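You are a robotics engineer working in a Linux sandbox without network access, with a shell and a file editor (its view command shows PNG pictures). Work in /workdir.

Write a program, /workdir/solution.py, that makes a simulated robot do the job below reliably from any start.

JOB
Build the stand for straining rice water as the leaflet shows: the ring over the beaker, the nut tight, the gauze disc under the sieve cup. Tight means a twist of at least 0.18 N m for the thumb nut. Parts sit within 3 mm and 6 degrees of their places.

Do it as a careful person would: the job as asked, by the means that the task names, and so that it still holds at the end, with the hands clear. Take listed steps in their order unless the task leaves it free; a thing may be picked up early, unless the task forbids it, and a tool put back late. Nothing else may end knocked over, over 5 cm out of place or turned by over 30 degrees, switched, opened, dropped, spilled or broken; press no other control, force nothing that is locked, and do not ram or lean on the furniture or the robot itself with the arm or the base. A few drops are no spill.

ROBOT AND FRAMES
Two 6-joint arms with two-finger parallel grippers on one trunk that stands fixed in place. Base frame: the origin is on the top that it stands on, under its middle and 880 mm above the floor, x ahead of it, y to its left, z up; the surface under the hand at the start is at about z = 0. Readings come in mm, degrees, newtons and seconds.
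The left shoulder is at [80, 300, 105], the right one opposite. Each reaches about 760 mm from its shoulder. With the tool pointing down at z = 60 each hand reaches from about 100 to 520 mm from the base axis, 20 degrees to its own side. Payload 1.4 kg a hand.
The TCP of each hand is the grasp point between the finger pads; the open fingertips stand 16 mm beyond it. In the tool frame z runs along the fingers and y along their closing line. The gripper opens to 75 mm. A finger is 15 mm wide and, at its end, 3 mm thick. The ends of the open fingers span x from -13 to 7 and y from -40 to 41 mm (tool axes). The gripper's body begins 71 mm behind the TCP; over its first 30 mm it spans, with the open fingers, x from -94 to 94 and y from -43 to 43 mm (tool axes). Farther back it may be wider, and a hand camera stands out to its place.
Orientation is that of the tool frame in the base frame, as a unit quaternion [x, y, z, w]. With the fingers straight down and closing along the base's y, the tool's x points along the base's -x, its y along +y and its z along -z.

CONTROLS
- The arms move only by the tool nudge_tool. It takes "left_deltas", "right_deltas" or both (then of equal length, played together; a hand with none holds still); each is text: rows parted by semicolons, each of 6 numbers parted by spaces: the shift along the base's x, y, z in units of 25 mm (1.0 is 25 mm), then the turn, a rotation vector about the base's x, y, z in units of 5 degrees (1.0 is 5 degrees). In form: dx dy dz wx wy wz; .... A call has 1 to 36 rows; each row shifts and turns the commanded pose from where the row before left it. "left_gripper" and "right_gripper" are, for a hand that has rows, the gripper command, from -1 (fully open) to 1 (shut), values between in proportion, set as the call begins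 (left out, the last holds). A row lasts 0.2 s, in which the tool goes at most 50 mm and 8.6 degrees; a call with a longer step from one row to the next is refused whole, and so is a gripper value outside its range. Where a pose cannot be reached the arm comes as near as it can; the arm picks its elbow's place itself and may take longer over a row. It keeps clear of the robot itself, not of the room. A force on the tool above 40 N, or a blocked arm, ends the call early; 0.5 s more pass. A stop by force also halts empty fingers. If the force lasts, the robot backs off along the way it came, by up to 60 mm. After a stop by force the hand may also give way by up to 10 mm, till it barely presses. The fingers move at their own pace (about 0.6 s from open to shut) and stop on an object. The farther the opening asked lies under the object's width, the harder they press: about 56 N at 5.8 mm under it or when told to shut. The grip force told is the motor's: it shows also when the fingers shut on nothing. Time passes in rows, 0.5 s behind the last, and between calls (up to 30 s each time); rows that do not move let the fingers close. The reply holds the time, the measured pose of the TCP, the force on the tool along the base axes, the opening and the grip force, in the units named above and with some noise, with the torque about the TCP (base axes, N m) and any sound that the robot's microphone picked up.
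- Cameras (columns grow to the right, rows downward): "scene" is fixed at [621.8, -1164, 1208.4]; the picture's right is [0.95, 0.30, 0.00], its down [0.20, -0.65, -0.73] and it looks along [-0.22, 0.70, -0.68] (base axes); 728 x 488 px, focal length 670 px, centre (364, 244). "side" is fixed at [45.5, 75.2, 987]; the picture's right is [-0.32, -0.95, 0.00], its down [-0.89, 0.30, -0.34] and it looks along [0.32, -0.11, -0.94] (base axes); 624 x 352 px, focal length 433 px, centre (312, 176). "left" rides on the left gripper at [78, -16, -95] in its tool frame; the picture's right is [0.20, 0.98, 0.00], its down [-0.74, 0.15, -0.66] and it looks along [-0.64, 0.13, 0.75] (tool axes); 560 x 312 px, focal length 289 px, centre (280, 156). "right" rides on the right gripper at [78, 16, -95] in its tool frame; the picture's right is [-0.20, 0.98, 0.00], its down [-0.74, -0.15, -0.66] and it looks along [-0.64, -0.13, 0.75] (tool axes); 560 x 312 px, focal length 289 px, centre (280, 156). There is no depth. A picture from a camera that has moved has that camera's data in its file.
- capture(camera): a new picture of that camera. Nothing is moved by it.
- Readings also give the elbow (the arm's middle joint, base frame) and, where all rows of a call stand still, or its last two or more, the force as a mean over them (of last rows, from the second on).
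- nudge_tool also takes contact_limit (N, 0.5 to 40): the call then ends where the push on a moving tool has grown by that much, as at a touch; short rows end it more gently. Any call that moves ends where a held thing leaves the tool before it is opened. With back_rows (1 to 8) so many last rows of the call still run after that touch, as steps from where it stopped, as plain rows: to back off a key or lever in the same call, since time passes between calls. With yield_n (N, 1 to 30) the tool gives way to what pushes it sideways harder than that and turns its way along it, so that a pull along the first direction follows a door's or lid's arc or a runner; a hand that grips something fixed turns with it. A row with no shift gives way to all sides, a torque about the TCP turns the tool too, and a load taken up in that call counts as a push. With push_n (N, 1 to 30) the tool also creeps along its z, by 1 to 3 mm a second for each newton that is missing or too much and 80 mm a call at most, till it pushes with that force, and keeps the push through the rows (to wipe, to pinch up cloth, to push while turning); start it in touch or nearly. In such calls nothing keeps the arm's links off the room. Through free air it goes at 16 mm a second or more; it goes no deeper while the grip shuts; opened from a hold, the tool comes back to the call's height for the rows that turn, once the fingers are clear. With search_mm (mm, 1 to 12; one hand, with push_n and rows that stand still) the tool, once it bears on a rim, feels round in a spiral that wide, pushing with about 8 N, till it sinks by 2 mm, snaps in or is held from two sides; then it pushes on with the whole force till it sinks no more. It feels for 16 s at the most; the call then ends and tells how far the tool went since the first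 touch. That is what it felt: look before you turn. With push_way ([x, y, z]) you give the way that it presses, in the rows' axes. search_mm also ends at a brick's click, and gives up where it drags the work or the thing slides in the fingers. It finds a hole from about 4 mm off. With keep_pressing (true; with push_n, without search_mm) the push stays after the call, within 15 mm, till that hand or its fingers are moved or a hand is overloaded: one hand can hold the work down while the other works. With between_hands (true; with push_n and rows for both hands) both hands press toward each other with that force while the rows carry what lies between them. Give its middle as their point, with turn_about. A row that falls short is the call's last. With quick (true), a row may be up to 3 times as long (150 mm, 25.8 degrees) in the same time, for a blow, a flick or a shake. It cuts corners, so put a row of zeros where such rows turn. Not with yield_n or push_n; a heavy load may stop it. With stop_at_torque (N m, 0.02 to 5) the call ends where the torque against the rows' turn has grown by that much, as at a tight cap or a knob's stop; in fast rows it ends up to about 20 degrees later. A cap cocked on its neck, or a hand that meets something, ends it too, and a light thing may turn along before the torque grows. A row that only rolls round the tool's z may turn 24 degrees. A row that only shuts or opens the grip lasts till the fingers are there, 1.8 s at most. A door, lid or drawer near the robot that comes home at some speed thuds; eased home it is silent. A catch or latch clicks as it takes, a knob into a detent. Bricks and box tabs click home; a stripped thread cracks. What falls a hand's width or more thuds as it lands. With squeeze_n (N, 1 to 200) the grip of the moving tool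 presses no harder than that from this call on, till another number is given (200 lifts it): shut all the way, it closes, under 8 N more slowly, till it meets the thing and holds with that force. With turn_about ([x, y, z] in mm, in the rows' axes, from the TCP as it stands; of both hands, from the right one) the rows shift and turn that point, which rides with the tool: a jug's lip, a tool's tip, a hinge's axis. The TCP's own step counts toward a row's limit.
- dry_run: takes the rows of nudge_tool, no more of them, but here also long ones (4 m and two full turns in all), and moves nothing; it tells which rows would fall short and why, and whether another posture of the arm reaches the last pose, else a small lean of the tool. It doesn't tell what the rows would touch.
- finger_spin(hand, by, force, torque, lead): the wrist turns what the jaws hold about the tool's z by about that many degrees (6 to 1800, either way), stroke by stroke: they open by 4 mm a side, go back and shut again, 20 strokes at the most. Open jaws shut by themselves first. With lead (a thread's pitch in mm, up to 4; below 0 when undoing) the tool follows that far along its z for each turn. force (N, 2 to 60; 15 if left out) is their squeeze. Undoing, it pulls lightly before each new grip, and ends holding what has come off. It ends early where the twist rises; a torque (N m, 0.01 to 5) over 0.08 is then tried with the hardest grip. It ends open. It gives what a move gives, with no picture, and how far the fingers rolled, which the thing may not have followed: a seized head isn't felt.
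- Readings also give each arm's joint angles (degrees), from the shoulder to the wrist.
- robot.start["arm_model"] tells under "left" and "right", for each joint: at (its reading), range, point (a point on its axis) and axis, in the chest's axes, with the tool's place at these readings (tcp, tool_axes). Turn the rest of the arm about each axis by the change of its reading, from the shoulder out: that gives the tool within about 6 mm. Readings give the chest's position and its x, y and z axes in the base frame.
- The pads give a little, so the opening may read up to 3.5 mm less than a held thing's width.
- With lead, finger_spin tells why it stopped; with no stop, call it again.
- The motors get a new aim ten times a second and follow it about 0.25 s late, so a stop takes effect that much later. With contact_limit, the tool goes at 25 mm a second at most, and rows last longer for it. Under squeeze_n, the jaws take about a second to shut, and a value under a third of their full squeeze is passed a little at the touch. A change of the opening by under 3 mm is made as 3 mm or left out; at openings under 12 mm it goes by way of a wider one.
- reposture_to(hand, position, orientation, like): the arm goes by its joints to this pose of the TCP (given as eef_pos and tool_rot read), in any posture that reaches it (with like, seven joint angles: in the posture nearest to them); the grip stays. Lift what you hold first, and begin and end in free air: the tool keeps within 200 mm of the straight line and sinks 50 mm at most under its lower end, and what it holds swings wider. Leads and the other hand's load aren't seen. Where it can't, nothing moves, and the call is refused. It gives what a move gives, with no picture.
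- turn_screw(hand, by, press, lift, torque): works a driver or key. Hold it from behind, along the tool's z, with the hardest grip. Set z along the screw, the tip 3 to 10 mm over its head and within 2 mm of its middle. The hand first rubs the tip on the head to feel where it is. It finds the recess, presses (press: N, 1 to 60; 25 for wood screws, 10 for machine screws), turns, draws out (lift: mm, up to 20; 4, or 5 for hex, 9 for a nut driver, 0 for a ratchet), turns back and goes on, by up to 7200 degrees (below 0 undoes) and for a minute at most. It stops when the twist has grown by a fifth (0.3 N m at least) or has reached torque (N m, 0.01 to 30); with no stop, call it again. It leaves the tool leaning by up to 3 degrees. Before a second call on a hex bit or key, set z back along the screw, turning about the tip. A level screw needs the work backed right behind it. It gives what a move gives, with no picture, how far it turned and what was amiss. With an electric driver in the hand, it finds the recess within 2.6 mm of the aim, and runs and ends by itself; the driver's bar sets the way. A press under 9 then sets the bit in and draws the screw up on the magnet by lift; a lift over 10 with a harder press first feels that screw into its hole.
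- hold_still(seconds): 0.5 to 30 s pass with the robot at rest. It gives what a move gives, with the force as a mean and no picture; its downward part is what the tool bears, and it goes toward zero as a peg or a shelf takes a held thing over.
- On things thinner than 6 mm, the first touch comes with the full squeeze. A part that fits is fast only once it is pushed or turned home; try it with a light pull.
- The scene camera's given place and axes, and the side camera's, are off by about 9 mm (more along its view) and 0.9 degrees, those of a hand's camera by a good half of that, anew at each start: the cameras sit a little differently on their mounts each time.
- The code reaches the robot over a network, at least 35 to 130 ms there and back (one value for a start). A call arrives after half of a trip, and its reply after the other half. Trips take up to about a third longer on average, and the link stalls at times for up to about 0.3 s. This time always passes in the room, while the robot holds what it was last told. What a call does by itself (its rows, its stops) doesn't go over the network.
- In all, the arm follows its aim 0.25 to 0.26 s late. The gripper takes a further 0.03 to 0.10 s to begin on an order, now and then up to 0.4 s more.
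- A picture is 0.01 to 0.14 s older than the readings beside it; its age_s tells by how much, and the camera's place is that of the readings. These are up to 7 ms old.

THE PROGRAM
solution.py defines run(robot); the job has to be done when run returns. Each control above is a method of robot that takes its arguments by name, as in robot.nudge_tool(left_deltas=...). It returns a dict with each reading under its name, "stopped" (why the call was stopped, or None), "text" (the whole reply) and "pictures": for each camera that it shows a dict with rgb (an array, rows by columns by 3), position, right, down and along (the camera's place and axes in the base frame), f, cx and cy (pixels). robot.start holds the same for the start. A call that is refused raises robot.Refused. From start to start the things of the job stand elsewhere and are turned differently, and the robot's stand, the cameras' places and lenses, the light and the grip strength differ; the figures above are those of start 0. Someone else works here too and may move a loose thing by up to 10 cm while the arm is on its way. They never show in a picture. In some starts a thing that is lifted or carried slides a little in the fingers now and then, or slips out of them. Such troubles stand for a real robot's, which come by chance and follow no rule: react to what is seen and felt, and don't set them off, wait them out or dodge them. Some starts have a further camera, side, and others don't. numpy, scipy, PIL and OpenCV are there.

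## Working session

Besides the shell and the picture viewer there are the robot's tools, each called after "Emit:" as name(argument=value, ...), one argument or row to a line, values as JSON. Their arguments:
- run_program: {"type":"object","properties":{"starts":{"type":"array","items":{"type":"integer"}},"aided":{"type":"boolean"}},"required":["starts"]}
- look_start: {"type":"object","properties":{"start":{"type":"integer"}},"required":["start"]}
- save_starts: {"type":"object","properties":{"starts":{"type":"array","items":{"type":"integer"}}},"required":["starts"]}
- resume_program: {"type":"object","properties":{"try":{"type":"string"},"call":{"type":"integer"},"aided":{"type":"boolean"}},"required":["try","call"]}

Start 0 reads:
t: 0.0
left_eef_pos: [399.6, 292.0, 115.4]
left_tool_rot: [-0.004, 1.0, -0.011, 0.002]
left_force: [-0.6, 0.3, 1.3]
left_wrist_torque: [0.01, 0.01, -0.06]
left_gripper_width: 74.9
left_grip_force: 0.1
left_joint angles: [0.6, 24.8, 0.0, 76.5, 78.5, 88.7, 1.1]
left_elbow: [191.2, 299.0, 344.9]
right_eef_pos: [400.3, -293.5, 122.3]
right_tool_rot: [0.004, 1.0, 0.009, -0.003]
right_force: [0.8, 0.9, -0.5]
right_wrist_torque: [0.0, -0.02, 0.02]
right_gripper_width: 74.9
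right_grip_force: 0.0
right_joint angles: [0.5, 25.6, 0.0, 73.8, 80.9, 89.0, 1.0]
right_elbow: [194.0, -299.0, 343.0]
chest position: [-0.1, 0.2, 105.1]
chest axes: [[1.0, 0.0, 0.0], [0.0, 1.0, 0.0], [0.0, 0.0, 1.0]]
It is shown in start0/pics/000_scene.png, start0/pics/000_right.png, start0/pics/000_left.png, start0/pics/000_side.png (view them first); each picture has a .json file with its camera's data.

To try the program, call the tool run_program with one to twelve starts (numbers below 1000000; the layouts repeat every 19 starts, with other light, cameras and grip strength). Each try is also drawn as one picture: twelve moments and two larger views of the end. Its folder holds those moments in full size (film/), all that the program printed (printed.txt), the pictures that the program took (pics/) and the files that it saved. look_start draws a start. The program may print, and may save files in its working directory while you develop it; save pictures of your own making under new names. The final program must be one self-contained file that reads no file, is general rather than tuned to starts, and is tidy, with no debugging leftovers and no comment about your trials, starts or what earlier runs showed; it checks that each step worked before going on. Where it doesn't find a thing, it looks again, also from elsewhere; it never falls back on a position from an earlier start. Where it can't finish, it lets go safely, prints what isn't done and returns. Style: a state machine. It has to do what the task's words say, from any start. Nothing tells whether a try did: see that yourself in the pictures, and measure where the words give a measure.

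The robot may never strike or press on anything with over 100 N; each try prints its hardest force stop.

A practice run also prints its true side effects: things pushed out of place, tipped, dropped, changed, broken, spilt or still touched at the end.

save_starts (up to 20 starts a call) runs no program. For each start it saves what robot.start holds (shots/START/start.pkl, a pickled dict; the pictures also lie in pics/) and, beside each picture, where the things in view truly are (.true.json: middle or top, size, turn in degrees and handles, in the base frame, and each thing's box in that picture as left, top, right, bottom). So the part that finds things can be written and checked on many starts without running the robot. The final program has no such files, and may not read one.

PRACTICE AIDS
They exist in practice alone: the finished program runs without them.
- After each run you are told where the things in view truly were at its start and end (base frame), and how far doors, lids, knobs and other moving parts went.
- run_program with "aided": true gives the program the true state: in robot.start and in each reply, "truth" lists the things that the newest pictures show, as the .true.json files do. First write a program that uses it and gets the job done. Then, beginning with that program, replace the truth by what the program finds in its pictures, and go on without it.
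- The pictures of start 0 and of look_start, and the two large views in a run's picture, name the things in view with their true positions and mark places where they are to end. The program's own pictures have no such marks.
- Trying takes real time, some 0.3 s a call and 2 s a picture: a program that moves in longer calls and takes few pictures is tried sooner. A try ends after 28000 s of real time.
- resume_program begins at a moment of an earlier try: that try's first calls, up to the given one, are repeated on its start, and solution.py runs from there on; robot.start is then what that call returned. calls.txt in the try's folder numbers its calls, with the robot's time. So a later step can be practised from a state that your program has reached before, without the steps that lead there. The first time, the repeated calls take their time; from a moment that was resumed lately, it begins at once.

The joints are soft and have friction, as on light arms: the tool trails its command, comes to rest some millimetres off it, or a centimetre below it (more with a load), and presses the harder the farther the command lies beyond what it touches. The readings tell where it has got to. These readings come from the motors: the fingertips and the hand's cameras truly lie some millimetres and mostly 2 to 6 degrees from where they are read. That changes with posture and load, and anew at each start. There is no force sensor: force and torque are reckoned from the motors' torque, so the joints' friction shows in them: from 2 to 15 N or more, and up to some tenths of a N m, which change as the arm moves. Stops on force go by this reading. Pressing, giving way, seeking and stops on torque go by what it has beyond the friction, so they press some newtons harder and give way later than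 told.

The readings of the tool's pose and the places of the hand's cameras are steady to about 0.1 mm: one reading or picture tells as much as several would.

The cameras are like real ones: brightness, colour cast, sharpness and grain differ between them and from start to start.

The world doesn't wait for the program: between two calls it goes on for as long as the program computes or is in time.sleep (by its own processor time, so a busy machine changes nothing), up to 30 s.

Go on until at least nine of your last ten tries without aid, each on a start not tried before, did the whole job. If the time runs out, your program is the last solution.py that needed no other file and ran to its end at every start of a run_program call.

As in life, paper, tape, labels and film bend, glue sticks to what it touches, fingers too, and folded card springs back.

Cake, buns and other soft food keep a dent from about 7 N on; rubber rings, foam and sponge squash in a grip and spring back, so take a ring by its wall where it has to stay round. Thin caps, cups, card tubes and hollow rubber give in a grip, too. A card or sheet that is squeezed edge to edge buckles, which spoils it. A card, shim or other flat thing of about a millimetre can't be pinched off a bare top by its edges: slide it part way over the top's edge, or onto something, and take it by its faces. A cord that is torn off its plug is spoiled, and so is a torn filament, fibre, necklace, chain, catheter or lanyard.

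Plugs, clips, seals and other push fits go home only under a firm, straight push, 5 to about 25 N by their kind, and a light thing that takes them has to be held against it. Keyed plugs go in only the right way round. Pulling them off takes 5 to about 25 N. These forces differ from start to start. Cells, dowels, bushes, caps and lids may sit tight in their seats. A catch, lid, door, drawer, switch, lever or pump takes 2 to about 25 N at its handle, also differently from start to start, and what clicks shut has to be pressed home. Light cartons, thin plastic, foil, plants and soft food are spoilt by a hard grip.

```bash
cd /workdir; ls -laR . | head -50; cat start0/pics/*.json; nproc; free -g; python3 -c "import cv2, scipy, numpy; print(cv2.__version__, scipy.__version__, numpy.__version__)"
```

```text
.:
total 16
drwxr-xr-x  4 agent agent 4096 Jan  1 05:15 .
drwxr-xr-x 22 root  root  4096 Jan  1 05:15 ..
drwxr-xr-x  2 agent agent 4096 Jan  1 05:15 pics
drwxr-xr-x  3 agent agent 4096 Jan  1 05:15 start0

./pics:
total 8
drwxr-xr-x 2 agent agent 4096 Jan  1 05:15 .
drwxr-xr-x 4 agent agent 4096 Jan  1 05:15 ..

./start0:
total 12
drwxr-xr-x 3 agent agent 4096 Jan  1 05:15 .
drwxr-xr-x 4 agent agent 4096 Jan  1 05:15 ..
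drwxr-xr-x 2 agent agent 4096 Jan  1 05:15 pics

./start0/pics:
total 1544
drwxr-xr-x 2 agent agent   4096 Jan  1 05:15 .
drwxr-xr-x 3 agent agent   4096 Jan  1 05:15 ..
-rw-r--r-- 1 agent agent    195 Jan  1  1970 000_left.json
-rw-r--r-- 1 agent agent 205786 Jan  1  1970 000_left.png
-rw-r--r-- 1 agent agent    196 Jan  1  1970 000_right.json
-rw-r--r-- 1 agent agent 214236 Jan  1  1970 000_right.png
-rw-r--r-- 1 agent agent    196 Jan  1  1970 000_scene.json
-rw-r--r-- 1 agent agent 668017 Jan  1  1970 000_scene.png
-rw-r--r-- 1 agent agent    192 Jan  1  1970 000_side.json
-rw-r--r-- 1 agent agent 455460 Jan  1  1970 000_side.png
{"position": [322.4, 277.2, 210.5], "right": [-0.2113, 0.9772, -0.0238], "down": [0.7358, 0.175, 0.6542], "along": [0.6435, 0.1207, -0.7559], "f": 288.9, "cx": 280.0, "cy": 156.0, "age_s": 0.048}{"position": [322.8, -278.2, 217.4], "right": [0.2118, 0.9772, 0.0145], "down": [0.742, -0.1704, 0.6484], "along": [0.6361, -0.1266, -0.7612], "f": 288.9, "cx": 280.0, "cy": 156.0, "age_s": 0.034}{"position": [621.8, -1164.0, 1208.4], "right": [0.9537, 0.3009, 0.0], "down": [0.2049, -0.6494, -0.7323], "along": [-0.2203, 0.6983, -0.681], "f": 670.4, "cx": 364.0, "cy": 244.0, "age_s": 0.062}{"position": [45.5, 75.2, 987.0], "right": [-0.3229, -0.9464, 0.0], "down": [-0.8907, 0.3039, -0.3381], "along": [0.32, -0.1092, -0.9411], "f": 433.2, "cx": 312.0, "cy": 176.0, "age_s": 0.058}2
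               total        used        free      shared  buff/cache   available
Mem:               3           0           3           0           0           3
Swap:              0           0           0
4.12.0 1.16.1 2.3.5
```

View /workdir/start0/pics/000_scene.png

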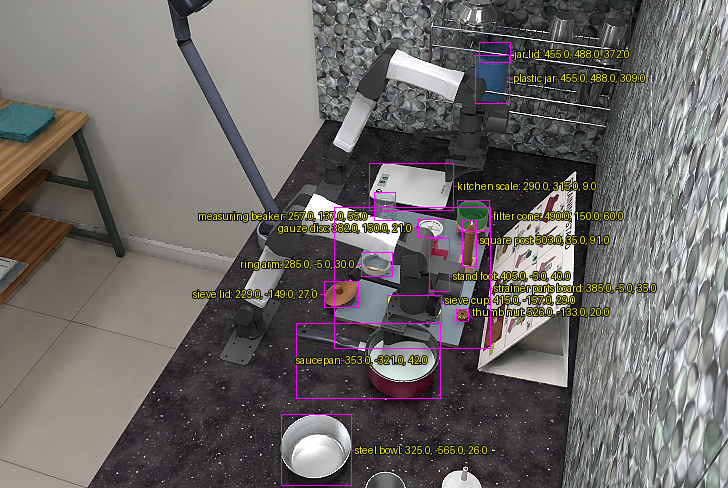

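View /workdir/start0/pics/000_right.png

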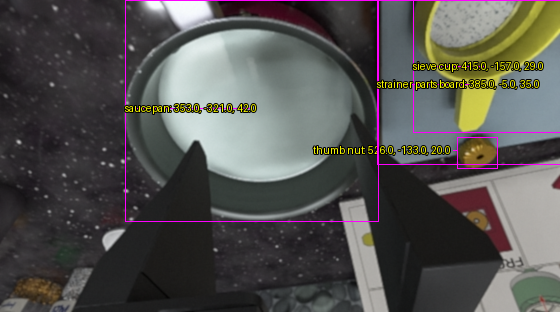

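View /workdir/start0/pics/000_left.png

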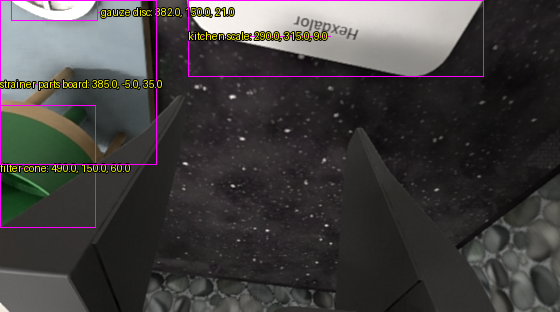

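View /workdir/start0/pics/000_side.png

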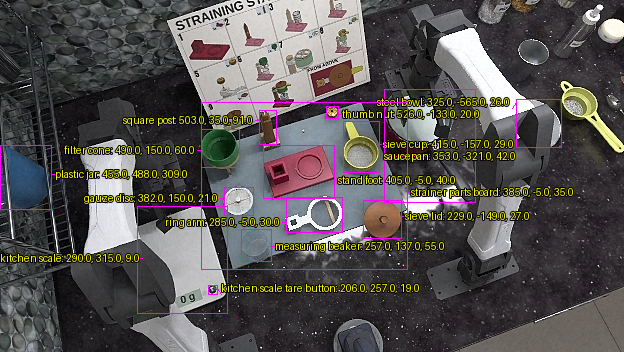

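Emit:
save_starts(
  starts=[0,1,2,3,4,5,6,7,8,9,10,11,12,13,14,15,16,17,18],
)

```text
shots/0: start.pkl, pics/000_scene.true.json, pics/000_right.true.json, pics/000_left.true.json, pics/000_side.true.json
shots/1: start.pkl, pics/000_scene.true.json, pics/000_right.true.json, pics/000_left.true.json, pics/000_side.true.json
shots/2: start.pkl, pics/000_scene.true.json, pics/000_right.true.json, pics/000_left.true.json, pics/000_side.true.json
shots/3: start.pkl, pics/000_scene.true.json, pics/000_right.true.json, pics/000_left.true.json, pics/000_side.true.json
shots/4: start.pkl, pics/000_scene.true.json, pics/000_right.true.json, pics/000_left.true.json, pics/000_side.true.json
shots/5: start.pkl, pics/000_scene.true.json, pics/000_right.true.json, pics/000_left.true.json, pics/000_side.true.json
shots/6: start.pkl, pics/000_scene.true.json, pics/000_right.true.json, pics/000_left.true.json, pics/000_side.true.json
shots/7: start.pkl, pics/000_scene.true.json, pics/000_right.true.json, pics/000_left.true.json, pics/000_side.true.json
shots/8: start.pkl, pics/000_scene.true.json, pics/000_right.true.json, pics/000_left.true.json, pics/000_side.true.json
shots/9: start.pkl, pics/000_scene.true.json, pics/000_right.true.json, pics/000_left.true.json, pics/000_side.true.json
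shots/10: start.pkl, pics/000_scene.true.json, pics/000_right.true.json, pics/000_left.true.json, pics/000_side.true.json
shots/11: start.pkl, pics/000_scene.true.json, pics/000_right.true.json, pics/000_left.true.json, pics/000_side.true.json
shots/12: start.pkl, pics/000_scene.true.json, pics/000_right.true.json, pics/000_left.true.json, pics/000_side.true.json
shots/13: start.pkl, pics/000_scene.true.json, pics/000_right.true.json, pics/000_left.true.json, pics/000_side.true.json
shots/14: start.pkl, pics/000_scene.true.json, pics/000_right.true.json, pics/000_left.true.json, pics/000_side.true.json
shots/15: start.pkl, pics/000_scene.true.json, pics/000_right.true.json, pics/000_left.true.json, pics/000_side.true.json
shots/16: start.pkl, pics/000_scene.true.json, pics/000_right.true.json, pics/000_left.true.json, pics/000_side.true.json
shots/17: start.pkl, pics/000_scene.true.json, pics/000_right.true.json, pics/000_left.true.json, pics/000_side.true.json
shots/18: start.pkl, pics/000_scene.true.json, pics/000_right.true.json, pics/000_left.true.json, pics/000_side.true.json
```

```bash
cd /workdir; ls shots/0 shots/0/pics; cat shots/0/pics/000_side.true.json; echo; python3 -c "
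import pickle
d=pickle.load(open('shots/0/start.pkl','rb'))
for k,v in d.items():
    if k=='pictures':
        for c,p in v.items(): print(c,{a:(b.shape if a=='rgb' else b) for a,b in p.items()})
    else: print(k,':',v)
"
```

```text
shots/0:
pics
start.pkl

shots/0/pics:
000_left.json
000_left.png
000_left.true.json
000_right.json
000_right.png
000_right.true.json
000_scene.json
000_scene.png
000_scene.true.json
000_side.json
000_side.png
000_side.true.json
{"time_s": 0.0, "things": [{"name": "square post", "centre": [503.0, 35.0, 91.0], "size": [22.0, 22.0, 158.0], "yaw": -90.0, "tilt": 0, "foot_top_z": [12.0, 170.0], "box": [259, 110, 276, 144]}, {"name": "measuring beaker", "centre": [257.0, 137.0, 55.0], "size": [57.0, 57.0, 85.0], "yaw": 13.0, "tilt": 0, "foot_top_z": [12.0, 97.0], "box": [241, 229, 271, 261]}, {"name": "ring arm", "centre": [285.0, -5.0, 30.0], "size": [127.0, 78.0, 20.0], "yaw": -90.0, "tilt": 0, "foot_top_z": [20.0, 40.0], "box": [286, 197, 342, 232]}, {"name": "filter cone", "centre": [490.0, 150.0, 60.0], "size": [78.0, 78.0, 92.0], "yaw": -90.0, "tilt": 0, "foot_top_z": [14.0, 106.0], "box": [201, 129, 239, 167]}, {"name": "gauze disc", "centre": [382.0, 150.0, 21.0], "size": [68.0, 68.0, 18.0], "yaw": -90.0, "tilt": 0, "foot_top_z": [12.0, 30.0], "box": [224, 187, 253, 215]}, {"name": "sieve cup", "centre": [415.0, -157.0, 29.0], "size": [127.0, 83.0, 34.0], "yaw": 0.0, "tilt": 0, "foot_top_z": [12.0, 46.0], "box": [343, 121, 379, 172]}, {"name": "sieve lid", "centre": [229.0, -149.0, 27.0], "size": [86.0, 86.0, 31.0], "yaw": 77.0, "tilt": 21, "foot_top_z": [-6.0, 59.0], "box": [363, 200, 401, 238]}, {"name": "thumb nut", "centre": [526.0, -133.0, 20.0], "size": [28.0, 28.0, 16.0], "yaw": 75.0, "tilt": 0, "foot_top_z": [12.0, 28.0], "box":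 [326, 106, 338, 118]}, {"name": "saucepan", "centre": [353.0, -321.0, 42.0], "size": [313.0, 161.0, 84.0], "yaw": -175.0, "tilt": 0, "foot_top_z": [0.0, 84.0], "handles": [[265.0, -328.0, 73.0]], "box": [384, 89, 475, 202]}, {"name": "kitchen scale", "centre": [290.0, 315.0, 9.0], "size": [170.0, 220.0, 18.0], "yaw": -88.0, "tilt": 0, "foot_top_z": [0.0, 18.0], "box": [137, 206, 227, 313]}, {"name": "kitchen scale tare button", "centre": [206.0, 257.0, 19.0], "handles": [[206.0, 257.0, 21.0]], "moves": "slides", "axis": [0.0, 0.0, -1.0], "now": -0.0, "shut_open": [0.0, 2.0], "box": [208, 285, 217, 294]}, {"name": "plastic jar", "centre": [455.0, 488.0, 309.0], "size": [84.0, 84.0, 137.0], "yaw": -90.0, "tilt": 0, "foot_top_z": [240.0, 377.0], "box": [0, 145, 51, 209]}, {"name": "steel bowl", "centre": [325.0, -565.0, 26.0], "size": [132.0, 132.0, 53.0], "yaw": -90.0, "tilt": 0, "foot_top_z": [0.0, 53.0], "box": [516, 99, 561, 147]}, {"name": "stand foot", "centre": [405.0, -5.0, 40.0], "size": [150.0, 90.0, 56.0], "yaw": -90.0, "tilt": 0, "foot_top_z": [12.0, 68.0], "box": [263, 145, 334, 198]}, {"name": "strainer parts board", "centre": [385.0, -5.0, 35.0], "size": [420.0, 300.0, 70.0], "yaw": -90.0, "tilt": 0, "foot_top_z": [0.0, 70.0], "box": [201, 102, 407, 269]}, {"name": "jar lid", "centre": [455.0, 488.0, 372.0], "size": [80.0, 80.0, 16.0], "yaw": -90.0, "tilt": 0, "foot_top_z": [364.0, 380.0]}]}
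stopped : None
text : t: 0.0
left_eef_pos: [399.6, 292.0, 115.4]
left_tool_rot: [-0.004, 1.0, -0.011, 0.002]
left_force: [-0.6, 0.3, 1.3]
left_wrist_torque: [0.01, 0.01, -0.06]
left_gripper_width: 74.9
left_grip_force: 0.1
left_joint angles: [0.6, 24.8, 0.0, 76.5, 78.5, 88.7, 1.1]
left_elbow: [191.2, 299.0, 344.9]
right_eef_pos: [400.3, -293.5, 122.3]
right_tool_rot: [0.004, 1.0, 0.009, -0.003]
right_force: [0.8, 0.9, -0.5]
right_wrist_torque: [0.0, -0.02, 0.02]
right_gripper_width: 74.9
right_grip_force: 0.0
right_joint angles: [0.5, 25.6, 0.0, 73.8, 80.9, 89.0, 1.0]
right_elbow: [194.0, -299.0, 343.0]
chest position: [-0.1, 0.2, 105.1]
chest axes: [[1.0, 0.0, 0.0], [0.0, 1.0, 0.0], [0.0, 0.0, 1.0]]
t : 0.0
left_eef_pos : [399.6, 292.0, 115.4]
left_tool_rot : [-0.004, 1.0, -0.011, 0.002]
left_force : [-0.6, 0.3, 1.3]
left_wrist_torque : [0.01, 0.01, -0.06]
left_gripper_width : 74.9
left_grip_force : 0.1
left_joint angles : [0.6, 24.8, 0.0, 76.5, 78.5, 88.7, 1.1]
left_elbow : [191.2, 299.0, 344.9]
right_eef_pos : [400.3, -293.5, 122.3]
right_tool_rot : [0.004, 1.0, 0.009, -0.003]
right_force : [0.8, 0.9, -0.5]
right_wrist_torque : [0.0, -0.02, 0.02]
right_gripper_width : 74.9
right_grip_force : 0.0
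right_joint angles : [0.5, 25.6, 0.0, 73.8, 80.9, 89.0, 1.0]
right_elbow : [194.0, -299.0, 343.0]
chest position : [-0.1, 0.2, 105.1]
chest axes : [[1.0, 0.0, 0.0], [0.0, 1.0, 0.0], [0.0, 0.0, 1.0]]
scene {'position': array([  621.8, -1164. ,  1208.4]), 'right': array([0.9537, 0.3009, 0.    ]), 'down': array([ 0.2049, -0.6494, -0.7323]), 'along': array([-0.2203,  0.6983, -0.681 ]), 'f': 670.4, 'cx': 364.0, 'cy': 244.0, 'age_s': 0.062, 'rgb': (488, 728, 3)}
right {'position': array([ 322.8, -278.2,  217.4]), 'right': array([0.2118, 0.9772, 0.0145]), 'down': array([ 0.742 , -0.1704,  0.6484]), 'along': array([ 0.6361, -0.1266, -0.7612]), 'f': 288.9, 'cx': 280.0, 'cy': 156.0, 'age_s': 0.034, 'rgb': (312, 560, 3)}
left {'position': array([322.4, 277.2, 210.5]), 'right': array([-0.2113,  0.9772, -0.0238]), 'down': array([0.7358, 0.175 , 0.6542]), 'along': array([ 0.6435,  0.1207, -0.7559]), 'f': 288.9, 'cx': 280.0, 'cy': 156.0, 'age_s': 0.048, 'rgb': (312, 560, 3)}
side {'position': array([ 45.5,  75.2, 987. ]), 'right': array([-0.3229, -0.9464,  0.    ]), 'down': array([-0.8907,  0.3039, -0.3381]), 'along': array([ 0.32  , -0.1092, -0.9411]), 'f': 433.2, 'cx': 312.0, 'cy': 176.0, 'age_s': 0.058, 'rgb': (352, 624, 3)}
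arm_model : {'left': {'at': [0.55, 24.78, 0.0, 76.46, 78.53, 88.67, 1.07], 'range': [[-148.0, 173.0], [-88.0, 118.0], [0.0, 0.0], [2.0, 175.0], [-88.0, 88.0], [2.0, 178.0], [-118.0, 118.0]], 'point': [[60.0, 300.0, -40.9], [80.0, 299.8, 0.0], [80.0, 299.8, 0.0], [190.6, 298.7, 239.7], [442.6, 296.3, 250.8], [482.4, 295.9, 177.0], [443.1, 295.5, 141.6]], 'axis': [[0.0, 0.0, -1.0], [0.0097, 1.0, 0.0], [0.0, 0.0, 0.0], [0.0097, 1.0, 0.0], [0.0097, 1.0, 0.0], [0.9999, -0.0097, 0.0041], [-0.0039, 0.0232, 0.9997]], 'slides': [False, False, False, False, False, False, False], 'tcp': [399.6, 292.0, 10.4], 'tool_axes': [[-1.0, -0.009, -0.0037], [-0.0089, 0.9997, -0.0233], [0.0039, -0.0232, -0.9997]]}, 'right': {'at': [0.48, 25.58, 0.0, 73.82, 80.91, 89.01, 0.98], 'range': [[-148.0, 173.0], [-88.0, 118.0], [0.0, 0.0], [2.0, 175.0], [-88.0, 88.0], [2.0, 178.0], [-118.0, 118.0]], 'point': [[60.0, -300.0, -40.9], [80.0, -299.8, 0.0], [80.0, -299.8, 0.0], [194.0, -298.9, 238.2], [445.5, -296.8, 257.3], [484.6, -296.5, 183.1], [444.9, -296.2, 148.0]], 'axis': [[0.0, 0.0, 1.0], [-0.0083, 1.0, 0.0], [0.0, 0.0, 0.0], [-0.0083, 1.0, 0.0], [-0.0083, 1.0, 0.0], [-1.0, -0.0083, 0.0055], [-0.0057, 0.0172, -0.9998]], 'slides': [False, False, False, False, False, False, False], 'tcp': [400.1, -293.5, 17.3], 'tool_axes': [[-0.9999, 0.0087, 0.0058], [0.0088, 0.9998, 0.0171], [-0.0057, 0.0172, -0.9998]]}}
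```

```bash
cd /workdir; cat > tools_sum.py <<'E'
import json,glob,pickle
names=["strainer parts board","stand foot","square post","ring arm","thumb nut","filter cone","gauze disc","sieve cup","sieve lid","measuring beaker"]
for s in range(19):
    T={}
    for f in glob.glob(f'shots/{s}/pics/*.true.json'):
        for t in json.load(open(f))['things']: T[t['name']]=t
    d=pickle.load(open(f'shots/{s}/start.pkl','rb'))
    print('---',s,list(d['pictures']), d['left_eef_pos'], d['right_eef_pos'], d['chest position'])
    for n in names:
        if n in T: t=T[n]; print('   ',n,t['centre'],t['size'],t['yaw'],t['tilt'],t['foot_top_z'])
    print('    other',[(n,T[n]['centre']) for n in T if n not in names])
E
python3 tools_sum.py
```

```text
--- 0 ['scene', 'right', 'left', 'side'] [399.6, 292.0, 115.4] [400.3, -293.5, 122.3] [-0.1, 0.2, 105.1]
    strainer parts board [385.0, -5.0, 35.0] [420.0, 300.0, 70.0] -90.0 0 [0.0, 70.0]
    stand foot [405.0, -5.0, 40.0] [150.0, 90.0, 56.0] -90.0 0 [12.0, 68.0]
    square post [503.0, 35.0, 91.0] [22.0, 22.0, 158.0] -90.0 0 [12.0, 170.0]
    ring arm [285.0, -5.0, 30.0] [127.0, 78.0, 20.0] -90.0 0 [20.0, 40.0]
    thumb nut [526.0, -133.0, 20.0] [28.0, 28.0, 16.0] 75.0 0 [12.0, 28.0]
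    filter cone [490.0, 150.0, 60.0] [78.0, 78.0, 92.0] -90.0 0 [14.0, 106.0]
    gauze disc [382.0, 150.0, 21.0] [68.0, 68.0, 18.0] -90.0 0 [12.0, 30.0]
    sieve cup [415.0, -157.0, 29.0] [127.0, 83.0, 34.0] 0.0 0 [12.0, 46.0]
    sieve lid [229.0, -149.0, 27.0] [86.0, 86.0, 31.0] 77.0 21 [-6.0, 59.0]
    measuring beaker [257.0, 137.0, 55.0] [57.0, 57.0, 85.0] 13.0 0 [12.0, 97.0]
    other [('saucepan', [353.0, -321.0, 42.0]), ('kitchen scale', [290.0, 315.0, 9.0]), ('kitchen scale tare button', [206.0, 257.0, 19.0]), ('plastic jar', [455.0, 488.0, 309.0]), ('steel bowl', [325.0, -565.0, 26.0]), ('jar lid', [455.0, 488.0, 372.0])]
--- 1 ['scene', 'right', 'left', 'side'] [397.4, 292.5, 117.1] [400.6, -294.3, 122.1] [0.1, 0.2, 105.1]
    strainer parts board [385.0, -5.0, 35.0] [420.0, 300.0, 70.0] -90.0 0 [0.0, 70.0]
    stand foot [405.0, -5.0, 40.0] [150.0, 90.0, 56.0] -90.0 0 [12.0, 68.0]
    square post [503.0, 35.0, 91.0] [22.0, 22.0, 158.0] -90.0 0 [12.0, 170.0]
    ring arm [285.0, -5.0, 30.0] [127.0, 78.0, 20.0] -90.0 0 [20.0, 40.0]
    thumb nut [527.0, -127.0, 20.0] [28.0, 28.0, 16.0] 135.0 0 [12.0, 28.0]
    filter cone [490.0, 150.0, 60.0] [78.0, 78.0, 92.0] -90.0 0 [14.0, 106.0]
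    gauze disc [360.0, 173.0, 21.0] [68.0, 68.0, 18.0] -50.0 0 [12.0, 30.0]
    sieve cup [415.0, -157.0, 29.0] [127.0, 83.0, 34.0] 0.0 0 [12.0, 46.0]
    sieve lid [255.0, -144.0, 28.0] [86.0, 86.0, 31.0] 18.0 0 [12.0, 43.0]
    measuring beaker [260.0, 171.0, 55.0] [57.0, 57.0, 85.0] 144.0 0 [12.0, 97.0]
    other [('saucepan', [353.0, -321.0, 42.0]), ('kitchen scale', [290.0, 315.0, 9.0]), ('kitchen scale tare button', [206.0, 257.0, 19.0]), ('plastic jar', [455.0, 488.0, 309.0]), ('steel bowl', [325.0, -565.0, 26.0]), ('jar lid', [455.0, 488.0, 372.0])]
--- 2 ['scene', 'right', 'left', 'side'] [389.6, 219.1, 124.5] [401.3, -292.8, 122.7] [-0.3, 0.0, 105.0]
    strainer parts board [335.0, -55.0, 35.0] [420.0, 300.0, 70.0] -90.0 0 [0.0, 70.0]
    stand foot [355.0, -55.0, 40.0] [150.0, 90.0, 56.0] -90.0 0 [12.0, 68.0]
    square post [453.0, -15.0, 91.0] [22.0, 22.0, 158.0] -90.0 0 [12.0, 170.0]
    ring arm [235.0, -55.0, 30.0] [127.0, 78.0, 20.0] -90.0 0 [20.0, 40.0]
    thumb nut [480.0, -155.0, 20.0] [28.0, 28.0, 16.0] 62.0 0 [12.0, 28.0]
    filter cone [440.0, 100.0, 60.0] [78.0, 78.0, 92.0] -90.0 0 [14.0, 106.0]
    gauze disc [332.0, 100.0, 21.0] [68.0, 68.0, 18.0] -90.0 0 [12.0, 30.0]
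    sieve cup [365.0, -207.0, 29.0] [127.0, 83.0, 34.0] 0.0 0 [12.0, 46.0]
    sieve lid [212.0, -202.0, 28.0] [86.0, 86.0, 31.0] 7.0 0 [12.0, 43.0]
    measuring beaker [242.0, 79.0, 55.0] [57.0, 57.0, 85.0] 61.0 0 [12.0, 97.0]
    other [('saucepan', [303.0, -371.0, 42.0]), ('kitchen scale', [240.0, 265.0, 9.0]), ('kitchen scale tare button', [156.0, 207.0, 19.0]), ('strainer leaflet', [616.0, -80.0, 133.0]), ('funnel', [565.0, -600.0, 41.0]), ('steel bowl', [275.0, -615.0, 26.0])]
--- 3 ['scene', 'right', 'left', 'side'] [399.7, 293.1, 114.5] [399.6, -292.8, 121.8] [-0.0, -0.1, 105.1]
    strainer parts board [385.0, -5.0, 35.0] [420.0, 300.0, 70.0] -90.0 0 [0.0, 70.0]
    stand foot [405.0, -5.0, 40.0] [150.0, 90.0, 56.0] -90.0 0 [12.0, 68.0]
    square post [503.0, 35.0, 91.0] [22.0, 22.0, 158.0] -90.0 0 [12.0, 170.0]
    ring arm [285.0, -5.0, 30.0] [127.0, 78.0, 20.0] -90.0 0 [20.0, 40.0]
    thumb nut [378.0, 204.0, 20.0] [28.0, 28.0, 16.0] 176.0 0 [12.0, 28.0]
    filter cone [490.0, 150.0, 60.0] [78.0, 78.0, 92.0] -90.0 0 [14.0, 106.0]
    gauze disc [373.0, 131.0, 21.0] [68.0, 68.0, 18.0] -153.0 0 [12.0, 30.0]
    sieve cup [415.0, -157.0, 29.0] [127.0, 83.0, 34.0] 0.0 0 [12.0, 46.0]
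    sieve lid [222.0, -155.0, 24.0] [86.0, 86.0, 31.0] 170.0 16 [-4.0, 53.0]
    measuring beaker [262.0, 125.0, 55.0] [57.0, 57.0, 85.0] 94.0 0 [12.0, 97.0]
    other [('saucepan', [353.0, -321.0, 42.0]), ('kitchen scale', [290.0, 315.0, 9.0]), ('kitchen scale tare button', [206.0, 257.0, 19.0]), ('plastic jar', [455.0, 488.0, 309.0]), ('steel bowl', [325.0, -565.0, 26.0]), ('jar lid', [455.0, 488.0, 372.0])]
--- 4 ['scene', 'right', 'left', 'side'] [398.1, 291.6, 110.9] [400.3, -293.3, 122.2] [-0.1, -0.1, 104.9]
    strainer parts board [385.0, -5.0, 35.0] [420.0, 300.0, 70.0] -90.0 0 [0.0, 70.0]
    stand foot [405.0, -5.0, 40.0] [150.0, 90.0, 56.0] -90.0 0 [12.0, 68.0]
    square post [503.0, 35.0, 91.0] [22.0, 22.0, 158.0] -90.0 0 [12.0, 170.0]
    ring arm [285.0, -5.0, 30.0] [127.0, 78.0, 20.0] -90.0 0 [20.0, 40.0]
    thumb nut [533.0, -104.0, 20.0] [28.0, 28.0, 16.0] -168.0 0 [12.0, 28.0]
    filter cone [490.0, 150.0, 60.0] [78.0, 78.0, 92.0] -90.0 0 [14.0, 106.0]
    gauze disc [382.0, 150.0, 21.0] [68.0, 68.0, 18.0] -90.0 0 [12.0, 30.0]
    sieve cup [415.0, -157.0, 29.0] [127.0, 83.0, 34.0] 0.0 0 [12.0, 46.0]
    sieve lid [269.0, -151.0, 28.0] [86.0, 86.0, 31.0] -54.0 0 [12.0, 43.0]
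    measuring beaker [155.0, 100.0, 27.0] [57.0, 57.0, 85.0] 101.0 88 [-8.0, 61.0]
    other [('saucepan', [353.0, -321.0, 42.0]), ('kitchen scale', [290.0, 315.0, 9.0]), ('kitchen scale tare button', [206.0, 257.0, 19.0]), ('plastic jar', [455.0, 488.0, 309.0]), ('steel bowl', [325.0, -565.0, 26.0]), ('jar lid', [455.0, 488.0, 372.0])]
--- 5 ['scene', 'right', 'left', 'side'] [399.0, 292.1, 115.6] [398.4, -292.5, 122.6] [0.1, -0.0, 105.1]
    strainer parts board [385.0, 45.0, 35.0] [420.0, 300.0, 70.0] -90.0 0 [0.0, 70.0]
    stand foot [405.0, 45.0, 40.0] [150.0, 90.0, 56.0] -90.0 0 [12.0, 68.0]
    square post [503.0, 85.0, 91.0] [22.0, 22.0, 158.0] -90.0 0 [12.0, 170.0]
    ring arm [285.0, 45.0, 30.0] [127.0, 78.0, 20.0] -90.0 0 [20.0, 40.0]
    thumb nut [525.0, -44.0, 20.0] [28.0, 28.0, 16.0] -62.0 0 [12.0, 28.0]
    filter cone [490.0, 200.0, 60.0] [78.0, 78.0, 92.0] -90.0 0 [14.0, 106.0]
    gauze disc [374.0, 239.0, 21.0] [68.0, 68.0, 18.0] 93.0 0 [12.0, 30.0]
    sieve cup [415.0, -107.0, 29.0] [127.0, 83.0, 34.0] 0.0 0 [12.0, 46.0]
    sieve lid [248.0, -104.0, 28.0] [86.0, 86.0, 31.0] -90.0 0 [12.0, 43.0]
    measuring beaker [239.0, 193.0, 55.0] [57.0, 57.0, 85.0] 38.0 0 [12.0, 97.0]
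    other [('saucepan', [353.0, -271.0, 42.0]), ('kitchen scale', [290.0, 365.0, 9.0]), ('kitchen scale tare button', [206.0, 307.0, 19.0]), ('steel bowl', [325.0, -515.0, 26.0]), ('plastic jar', [455.0, 538.0, 309.0]), ('steel tumbler', [485.0, -585.0, 48.0])]
--- 6 ['scene', 'right', 'left', 'side'] [399.3, 292.4, 114.7] [400.7, -294.0, 121.9] [-0.0, -0.1, 105.0]
    strainer parts board [385.0, -5.0, 35.0] [420.0, 300.0, 70.0] -90.0 0 [0.0, 70.0]
    stand foot [405.0, -5.0, 40.0] [150.0, 90.0, 56.0] -90.0 0 [12.0, 68.0]
    square post [503.0, 35.0, 91.0] [22.0, 22.0, 158.0] -90.0 0 [12.0, 170.0]
    ring arm [285.0, -5.0, 30.0] [127.0, 78.0, 20.0] -90.0 0 [20.0, 40.0]
    thumb nut [524.0, -59.0, 20.0] [28.0, 28.0, 16.0] -45.0 0 [12.0, 28.0]
    filter cone [490.0, 150.0, 60.0] [78.0, 78.0, 92.0] -90.0 0 [14.0, 106.0]
    gauze disc [386.0, 133.0, 21.0] [68.0, 68.0, 18.0] -54.0 0 [12.0, 30.0]
    sieve cup [415.0, -157.0, 29.0] [127.0, 83.0, 34.0] 0.0 0 [12.0, 46.0]
    sieve lid [285.0, -157.0, 28.0] [86.0, 86.0, 31.0] -90.0 0 [12.0, 43.0]
    measuring beaker [260.0, 138.0, 55.0] [57.0, 57.0, 85.0] 158.0 0 [12.0, 97.0]
    other [('saucepan', [353.0, -321.0, 42.0]), ('kitchen scale', [290.0, 315.0, 9.0]), ('kitchen scale tare button', [206.0, 257.0, 19.0]), ('plastic jar', [455.0, 488.0, 309.0]), ('steel bowl', [325.0, -565.0, 26.0]), ('strainer leaflet', [664.0, 85.0, 133.0])]
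--- 7 ['scene', 'right', 'left', 'side'] [390.4, 218.4, 125.3] [400.5, -292.9, 122.0] [0.1, -0.0, 105.0]
    strainer parts board [335.0, -55.0, 35.0] [420.0, 300.0, 70.0] -90.0 0 [0.0, 70.0]
    stand foot [355.0, -55.0, 40.0] [150.0, 90.0, 56.0] -90.0 0 [12.0, 68.0]
    square post [453.0, -15.0, 91.0] [22.0, 22.0, 158.0] -90.0 0 [12.0, 170.0]
    ring arm [235.0, -55.0, 30.0] [127.0, 78.0, 20.0] -90.0 0 [20.0, 40.0]
    thumb nut [460.0, -187.0, 20.0] [28.0, 28.0, 16.0] 90.0 0 [12.0, 28.0]
    filter cone [440.0, 100.0, 60.0] [78.0, 78.0, 92.0] -90.0 0 [14.0, 106.0]
    gauze disc [328.0, 135.0, 21.0] [68.0, 68.0, 18.0] 88.0 0 [12.0, 30.0]
    sieve cup [365.0, -207.0, 29.0] [127.0, 83.0, 34.0] 0.0 0 [12.0, 46.0]
    sieve lid [235.0, -207.0, 28.0] [86.0, 86.0, 31.0] -90.0 0 [12.0, 43.0]
    measuring beaker [195.0, 102.0, 55.0] [57.0, 57.0, 85.0] 70.0 0 [12.0, 97.0]
    other [('saucepan', [303.0, -371.0, 42.0]), ('kitchen scale', [240.0, 265.0, 9.0]), ('kitchen scale tare button', [156.0, 207.0, 19.0]), ('plastic jar', [405.0, 438.0, 309.0]), ('strainer leaflet', [631.0, 49.0, 133.0]), ('jar lid', [405.0, 438.0, 372.0])]
--- 8 ['scene', 'right', 'left', 'side'] [400.8, 292.1, 115.7] [398.9, -293.3, 123.0] [0.1, 0.0, 104.8]
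    strainer parts board [385.0, -5.0, 35.0] [420.0, 300.0, 70.0] -90.0 0 [0.0, 70.0]
    stand foot [405.0, -5.0, 40.0] [150.0, 90.0, 56.0] -90.0 0 [12.0, 68.0]
    square post [503.0, 35.0, 91.0] [22.0, 22.0, 158.0] -90.0 0 [12.0, 170.0]
    ring arm [285.0, -5.0, 30.0] [127.0, 78.0, 20.0] -90.0 0 [20.0, 40.0]
    thumb nut [532.0, -87.0, 20.0] [28.0, 28.0, 16.0] 70.0 0 [12.0, 28.0]
    filter cone [490.0, 150.0, 60.0] [78.0, 78.0, 92.0] -90.0 0 [14.0, 106.0]
    gauze disc [382.0, 150.0, 21.0] [68.0, 68.0, 18.0] -90.0 0 [12.0, 30.0]
    sieve cup [415.0, -157.0, 29.0] [127.0, 83.0, 34.0] 0.0 0 [12.0, 46.0]
    sieve lid [224.0, -153.0, 25.0] [86.0, 86.0, 31.0] 39.0 17 [-8.0, 58.0]
    measuring beaker [279.0, 115.0, 55.0] [57.0, 57.0, 85.0] -96.0 0 [12.0, 97.0]
    other [('saucepan', [353.0, -321.0, 42.0]), ('kitchen scale', [290.0, 315.0, 9.0]), ('kitchen scale tare button', [206.0, 257.0, 19.0]), ('plastic jar', [455.0, 488.0, 309.0]), ('steel bowl', [325.0, -565.0, 26.0]), ('jar lid', [455.0, 488.0, 372.0])]
--- 9 ['scene', 'right', 'left', 'side'] [399.4, 292.9, 115.1] [400.3, -292.3, 122.4] [-0.0, 0.1, 105.1]
    strainer parts board [335.0, -5.0, 35.0] [420.0, 300.0, 70.0] -90.0 0 [0.0, 70.0]
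    stand foot [355.0, -5.0, 40.0] [150.0, 90.0, 56.0] -90.0 0 [12.0, 68.0]
    square post [453.0, 35.0, 91.0] [22.0, 22.0, 158.0] -90.0 0 [12.0, 170.0]
    ring arm [235.0, -5.0, 30.0] [127.0, 78.0, 20.0] -90.0 0 [20.0, 40.0]
    thumb nut [460.0, -78.0, 20.0] [28.0, 28.0, 16.0] 14.0 0 [12.0, 28.0]
    filter cone [440.0, 150.0, 60.0] [78.0, 78.0, 92.0] -90.0 0 [14.0, 106.0]
    gauze disc [332.0, 150.0, 21.0] [68.0, 68.0, 18.0] -90.0 0 [12.0, 30.0]
    sieve cup [365.0, -157.0, 29.0] [127.0, 83.0, 34.0] 0.0 0 [12.0, 46.0]
    sieve lid [179.0, -134.0, 26.0] [86.0, 86.0, 31.0] -93.0 20 [-4.0, 56.0]
    measuring beaker [194.0, 144.0, 55.0] [57.0, 57.0, 85.0] -18.0 0 [12.0, 97.0]
    other [('saucepan', [303.0, -321.0, 42.0]), ('kitchen scale', [240.0, 315.0, 9.0]), ('kitchen scale tare button', [156.0, 257.0, 19.0]), ('plastic jar', [405.0, 488.0, 309.0]), ('funnel', [565.0, -550.0, 41.0]), ('steel bowl', [275.0, -565.0, 26.0])]
--- 10 ['scene', 'right', 'left', 'side'] [399.9, 291.3, 116.5] [400.0, -293.3, 121.5] [0.0, -0.0, 105.1]
    strainer parts board [335.0, -5.0, 35.0] [420.0, 300.0, 70.0] -90.0 0 [0.0, 70.0]
    stand foot [355.0, -5.0, 40.0] [150.0, 90.0, 56.0] -90.0 0 [12.0, 68.0]
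    square post [453.0, 35.0, 91.0] [22.0, 22.0, 158.0] -90.0 0 [12.0, 170.0]
    ring arm [235.0, -5.0, 30.0] [127.0, 78.0, 20.0] -90.0 0 [20.0, 40.0]
    thumb nut [446.0, -78.0, 20.0] [28.0, 28.0, 16.0] -7.0 0 [12.0, 28.0]
    filter cone [440.0, 150.0, 60.0] [78.0, 78.0, 92.0] -90.0 0 [14.0, 106.0]
    gauze disc [325.0, 177.0, 21.0] [68.0, 68.0, 18.0] 138.0 0 [12.0, 30.0]
    sieve cup [412.0, -158.0, 29.0] [127.0, 83.0, 34.0] -172.0 0 [12.0, 46.0]
    sieve lid [235.0, -157.0, 28.0] [86.0, 86.0, 31.0] -90.0 0 [12.0, 43.0]
    measuring beaker [211.0, 153.0, 55.0] [57.0, 57.0, 85.0] -90.0 0 [12.0, 97.0]
    other [('saucepan', [303.0, -321.0, 42.0]), ('kitchen scale', [240.0, 315.0, 9.0]), ('kitchen scale tare button', [156.0, 257.0, 19.0]), ('plastic jar', [405.0, 488.0, 309.0]), ('funnel', [565.0, -550.0, 41.0]), ('steel bowl', [275.0, -565.0, 26.0])]
--- 11 ['scene', 'right', 'left', 'side'] [399.4, 292.6, 120.7] [401.0, -293.8, 122.8] [0.1, -0.0, 105.1]
    strainer parts board [385.0, 95.0, 35.0] [420.0, 300.0, 70.0] -90.0 0 [0.0, 70.0]
    stand foot [405.0, 95.0, 40.0] [150.0, 90.0, 56.0] -90.0 0 [12.0, 68.0]
    square post [503.0, 135.0, 91.0] [22.0, 22.0, 158.0] -90.0 0 [12.0, 170.0]
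    ring arm [285.0, 95.0, 30.0] [127.0, 78.0, 20.0] -90.0 0 [20.0, 40.0]
    thumb nut [493.0, 86.0, 20.0] [28.0, 28.0, 16.0] 21.0 0 [12.0, 28.0]
    filter cone [490.0, 250.0, 60.0] [78.0, 78.0, 92.0] -90.0 0 [14.0, 106.0]
    gauze disc [354.0, 257.0, 21.0] [68.0, 68.0, 18.0] 150.0 0 [12.0, 30.0]
    sieve cup [415.0, -57.0, 29.0] [127.0, 83.0, 34.0] 0.0 0 [12.0, 46.0]
    sieve lid [283.0, -46.0, 28.0] [86.0, 86.0, 31.0] 101.0 0 [12.0, 43.0]
    measuring beaker [255.0, 236.0, 55.0] [57.0, 57.0, 85.0] -63.0 0 [12.0, 97.0]
    other [('saucepan', [353.0, -221.0, 42.0]), ('kitchen scale', [290.0, 415.0, 9.0]), ('steel bowl', [325.0, -465.0, 26.0]), ('kitchen scale tare button', [206.0, 357.0, 19.0]), ('steel tumbler', [485.0, -535.0, 48.0]), ('funnel', [615.0, -450.0, 41.0])]
--- 12 ['scene', 'right', 'left', 'side'] [398.9, 292.5, 115.9] [400.4, -293.1, 122.8] [-0.2, -0.0, 105.1]
    strainer parts board [385.0, 45.0, 35.0] [420.0, 300.0, 70.0] -90.0 0 [0.0, 70.0]
    stand foot [405.0, 45.0, 40.0] [150.0, 90.0, 56.0] -90.0 0 [12.0, 68.0]
    square post [503.0, 85.0, 91.0] [22.0, 22.0, 158.0] -90.0 0 [12.0, 170.0]
    ring arm [285.0, 45.0, 30.0] [127.0, 78.0, 20.0] -90.0 0 [20.0, 40.0]
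    thumb nut [533.0, -75.0, 20.0] [28.0, 28.0, 16.0] 124.0 0 [12.0, 28.0]
    filter cone [490.0, 200.0, 60.0] [78.0, 78.0, 92.0] -90.0 0 [14.0, 106.0]
    gauze disc [393.0, 175.0, 21.0] [68.0, 68.0, 18.0] -100.0 0 [12.0, 30.0]
    sieve cup [415.0, -107.0, 29.0] [127.0, 83.0, 34.0] 0.0 0 [12.0, 46.0]
    sieve lid [268.0, -100.0, 28.0] [86.0, 86.0, 31.0] -69.0 0 [12.0, 43.0]
    measuring beaker [263.0, 182.0, 55.0] [57.0, 57.0, 85.0] -99.0 0 [12.0, 97.0]
    other [('saucepan', [353.0, -271.0, 42.0]), ('kitchen scale', [290.0, 365.0, 9.0]), ('kitchen scale tare button', [206.0, 307.0, 19.0]), ('steel bowl', [325.0, -515.0, 26.0]), ('funnel', [615.0, -500.0, 41.0]), ('plastic jar', [455.0, 538.0, 309.0])]
--- 13 ['scene', 'right', 'left', 'side'] [390.2, 219.2, 124.8] [399.5, -292.9, 123.0] [-0.1, 0.1, 105.1]
    strainer parts board [335.0, -55.0, 35.0] [420.0, 300.0, 70.0] -90.0 0 [0.0, 70.0]
    stand foot [355.0, -55.0, 40.0] [150.0, 90.0, 56.0] -90.0 0 [12.0, 68.0]
    square post [453.0, -15.0, 91.0] [22.0, 22.0, 158.0] -90.0 0 [12.0, 170.0]
    ring arm [235.0, -55.0, 30.0] [127.0, 78.0, 20.0] -90.0 0 [20.0, 40.0]
    thumb nut [463.0, -126.0, 20.0] [28.0, 28.0, 16.0] -126.0 0 [12.0, 28.0]
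    filter cone [440.0, 100.0, 60.0] [78.0, 78.0, 92.0] -90.0 0 [14.0, 106.0]
    gauze disc [332.0, 100.0, 21.0] [68.0, 68.0, 18.0] -90.0 0 [12.0, 30.0]
    sieve cup [365.0, -207.0, 29.0] [127.0, 83.0, 34.0] 0.0 0 [12.0, 46.0]
    sieve lid [177.0, -207.0, 26.0] [86.0, 86.0, 31.0] -109.0 19 [-7.0, 58.0]
    measuring beaker [247.0, 85.0, 55.0] [57.0, 57.0, 85.0] 77.0 0 [12.0, 97.0]
    other [('saucepan', [303.0, -371.0, 42.0]), ('kitchen scale', [240.0, 265.0, 9.0]), ('kitchen scale tare button', [156.0, 207.0, 19.0]), ('plastic jar', [405.0, 438.0, 309.0]), ('jar lid', [405.0, 438.0, 372.0]), ('strainer leaflet', [628.0, -29.0, 133.0])]
--- 14 ['scene', 'right', 'left', 'side'] [400.1, 293.1, 115.0] [398.8, -292.9, 122.2] [0.1, 0.2, 104.8]
    strainer parts board [335.0, 45.0, 35.0] [420.0, 300.0, 70.0] -90.0 0 [0.0, 70.0]
    stand foot [355.0, 45.0, 40.0] [150.0, 90.0, 56.0] -90.0 0 [12.0, 68.0]
    square post [453.0, 85.0, 91.0] [22.0, 22.0, 158.0] -90.0 0 [12.0, 170.0]
    ring arm [235.0, 45.0, 30.0] [127.0, 78.0, 20.0] -90.0 0 [20.0, 40.0]
    thumb nut [476.0, -26.0, 20.0] [28.0, 28.0, 16.0] 5.0 0 [12.0, 28.0]
    filter cone [440.0, 200.0, 60.0] [78.0, 78.0, 92.0] -90.0 0 [14.0, 106.0]
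    gauze disc [332.0, 200.0, 21.0] [68.0, 68.0, 18.0] -90.0 0 [12.0, 30.0]
    sieve cup [365.0, -107.0, 29.0] [127.0, 83.0, 34.0] 0.0 0 [12.0, 46.0]
    sieve lid [238.0, -79.0, 28.0] [86.0, 86.0, 31.0] 97.0 0 [12.0, 43.0]
    measuring beaker [249.0, 200.0, 55.0] [57.0, 57.0, 85.0] 18.0 0 [12.0, 97.0]
    other [('saucepan', [303.0, -271.0, 42.0]), ('kitchen scale', [240.0, 365.0, 9.0]), ('kitchen scale tare button', [156.0, 307.0, 19.0]), ('steel bowl', [275.0, -515.0, 26.0]), ('funnel', [565.0, -500.0, 41.0]), ('strainer leaflet', [617.0, 95.0, 133.0])]
--- 15 ['scene', 'right', 'left', 'side'] [399.9, 292.0, 115.0] [398.9, -292.5, 122.4] [-0.0, -0.1, 105.2]
    strainer parts board [385.0, 45.0, 35.0] [420.0, 300.0, 70.0] -90.0 0 [0.0, 70.0]
    stand foot [405.0, 45.0, 40.0] [150.0, 90.0, 56.0] -90.0 0 [12.0, 68.0]
    square post [503.0, 85.0, 91.0] [22.0, 22.0, 158.0] -90.0 0 [12.0, 170.0]
    ring arm [285.0, 45.0, 30.0] [127.0, 78.0, 20.0] -90.0 0 [20.0, 40.0]
    thumb nut [501.0, 39.0, 20.0] [28.0, 28.0, 16.0] 63.0 0 [12.0, 28.0]
    filter cone [490.0, 200.0, 60.0] [78.0, 78.0, 92.0] -90.0 0 [14.0, 106.0]
    gauze disc [374.0, 202.0, 21.0] [68.0, 68.0, 18.0] -123.0 0 [12.0, 30.0]
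    sieve cup [415.0, -107.0, 29.0] [127.0, 83.0, 34.0] 0.0 0 [12.0, 46.0]
    sieve lid [285.0, -107.0, 28.0] [86.0, 86.0, 31.0] -90.0 0 [12.0, 43.0]
    measuring beaker [164.0, 197.0, 27.0] [57.0, 57.0, 85.0] -101.0 88 [-7.0, 61.0]
    other [('saucepan', [353.0, -271.0, 42.0]), ('kitchen scale', [290.0, 365.0, 9.0]), ('kitchen scale tare button', [206.0, 307.0, 19.0]), ('steel bowl', [325.0, -515.0, 26.0]), ('plastic jar', [455.0, 538.0, 309.0]), ('steel tumbler', [485.0, -585.0, 48.0])]
--- 16 ['scene', 'right', 'left', 'side'] [399.6, 292.5, 115.8] [400.5, -292.4, 122.9] [0.1, 0.1, 105.1]
    strainer parts board [385.0, -5.0, 35.0] [420.0, 300.0, 70.0] -90.0 0 [0.0, 70.0]
    stand foot [405.0, -5.0, 40.0] [150.0, 90.0, 56.0] -90.0 0 [12.0, 68.0]
    square post [503.0, 35.0, 91.0] [22.0, 22.0, 158.0] -90.0 0 [12.0, 170.0]
    ring arm [285.0, -5.0, 30.0] [127.0, 78.0, 20.0] -90.0 0 [20.0, 40.0]
    thumb nut [484.0, -7.0, 20.0] [28.0, 28.0, 16.0] 75.0 0 [12.0, 28.0]
    filter cone [490.0, 150.0, 60.0] [78.0, 78.0, 92.0] -90.0 0 [14.0, 106.0]
    gauze disc [367.0, 195.0, 21.0] [68.0, 68.0, 18.0] 116.0 0 [12.0, 30.0]
    sieve cup [415.0, -157.0, 29.0] [127.0, 83.0, 34.0] 0.0 0 [12.0, 46.0]
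    sieve lid [255.0, -146.0, 28.0] [86.0, 86.0, 31.0] -45.0 0 [12.0, 43.0]
    measuring beaker [246.0, 172.0, 55.0] [57.0, 57.0, 85.0] 112.0 0 [12.0, 97.0]
    other [('saucepan', [353.0, -321.0, 42.0]), ('kitchen scale', [290.0, 315.0, 9.0]), ('kitchen scale tare button', [206.0, 257.0, 19.0]), ('plastic jar', [455.0, 488.0, 309.0]), ('steel bowl', [325.0, -565.0, 26.0]), ('strainer leaflet', [656.0, -60.0, 133.0])]
--- 17 ['scene', 'right', 'left', 'side'] [399.8, 291.9, 115.0] [400.1, -292.8, 122.4] [0.0, 0.1, 104.9]
    strainer parts board [385.0, -5.0, 35.0] [420.0, 300.0, 70.0] -90.0 0 [0.0, 70.0]
    stand foot [405.0, -5.0, 40.0] [150.0, 90.0, 56.0] -90.0 0 [12.0, 68.0]
    square post [503.0, 35.0, 91.0] [22.0, 22.0, 158.0] -90.0 0 [12.0, 170.0]
    ring arm [285.0, -5.0, 30.0] [127.0, 78.0, 20.0] -90.0 0 [20.0, 40.0]
    thumb nut [519.0, -86.0, 20.0] [28.0, 28.0, 16.0] 48.0 0 [12.0, 28.0]
    filter cone [490.0, 150.0, 60.0] [78.0, 78.0, 92.0] -90.0 0 [14.0, 106.0]
    gauze disc [382.0, 150.0, 21.0] [68.0, 68.0, 18.0] -90.0 0 [12.0, 30.0]
    sieve cup [415.0, -157.0, 29.0] [127.0, 83.0, 34.0] 0.0 0 [12.0, 46.0]
    sieve lid [247.0, -136.0, 28.0] [86.0, 86.0, 31.0] 103.0 0 [12.0, 43.0]
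    measuring beaker [280.0, 150.0, 55.0] [57.0, 57.0, 85.0] -90.0 0 [12.0, 97.0]
    other [('saucepan', [353.0, -321.0, 42.0]), ('kitchen scale', [290.0, 315.0, 9.0]), ('kitchen scale tare button', [206.0, 257.0, 19.0]), ('plastic jar', [455.0, 488.0, 309.0]), ('steel bowl', [325.0, -565.0, 26.0]), ('jar lid', [455.0, 488.0, 372.0])]
--- 18 ['scene', 'right', 'left', 'side'] [398.6, 291.8, 115.2] [398.6, -292.3, 122.4] [-0.0, 0.0, 105.0]
    strainer parts board [385.0, -55.0, 35.0] [420.0, 300.0, 70.0] -90.0 0 [0.0, 70.0]
    stand foot [405.0, -55.0, 40.0] [150.0, 90.0, 56.0] -90.0 0 [12.0, 68.0]
    square post [503.0, -15.0, 91.0] [22.0, 22.0, 158.0] -90.0 0 [12.0, 170.0]
    ring arm [285.0, -55.0, 30.0] [127.0, 78.0, 20.0] -90.0 0 [20.0, 40.0]
    thumb nut [546.0, -66.0, 14.0] [28.0, 28.0, 16.0] 106.0 90 [-4.0, 31.0]
    filter cone [490.0, 100.0, 60.0] [78.0, 78.0, 92.0] -90.0 0 [14.0, 106.0]
    gauze disc [368.0, 113.0, 21.0] [68.0, 68.0, 18.0] -155.0 0 [12.0, 30.0]
    sieve cup [415.0, -207.0, 29.0] [127.0, 83.0, 34.0] 0.0 0 [12.0, 46.0]
    sieve lid [276.0, -214.0, 28.0] [86.0, 86.0, 31.0] -178.0 0 [12.0, 43.0]
    measuring beaker [252.0, 114.0, 55.0] [57.0, 57.0, 85.0] -30.0 0 [12.0, 97.0]
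    other [('saucepan', [353.0, -371.0, 42.0]), ('kitchen scale', [290.0, 265.0, 9.0]), ('kitchen scale tare button', [206.0, 207.0, 19.0]), ('plastic jar', [455.0, 438.0, 309.0]), ('jar lid', [455.0, 438.0, 372.0]), ('steel bowl', [325.0, -615.0, 26.0])]
```

```bash
cd /workdir; mkdir -p v; python3 -c "
from PIL import Image
im=Image.open('shots/0/pics/000_side.png'); print(im.size)
im.crop((150,0,420,280)).resize((1080,1120),Image.LANCZOS).save('v/a.png')
"
```

```text
(624, 352)
```

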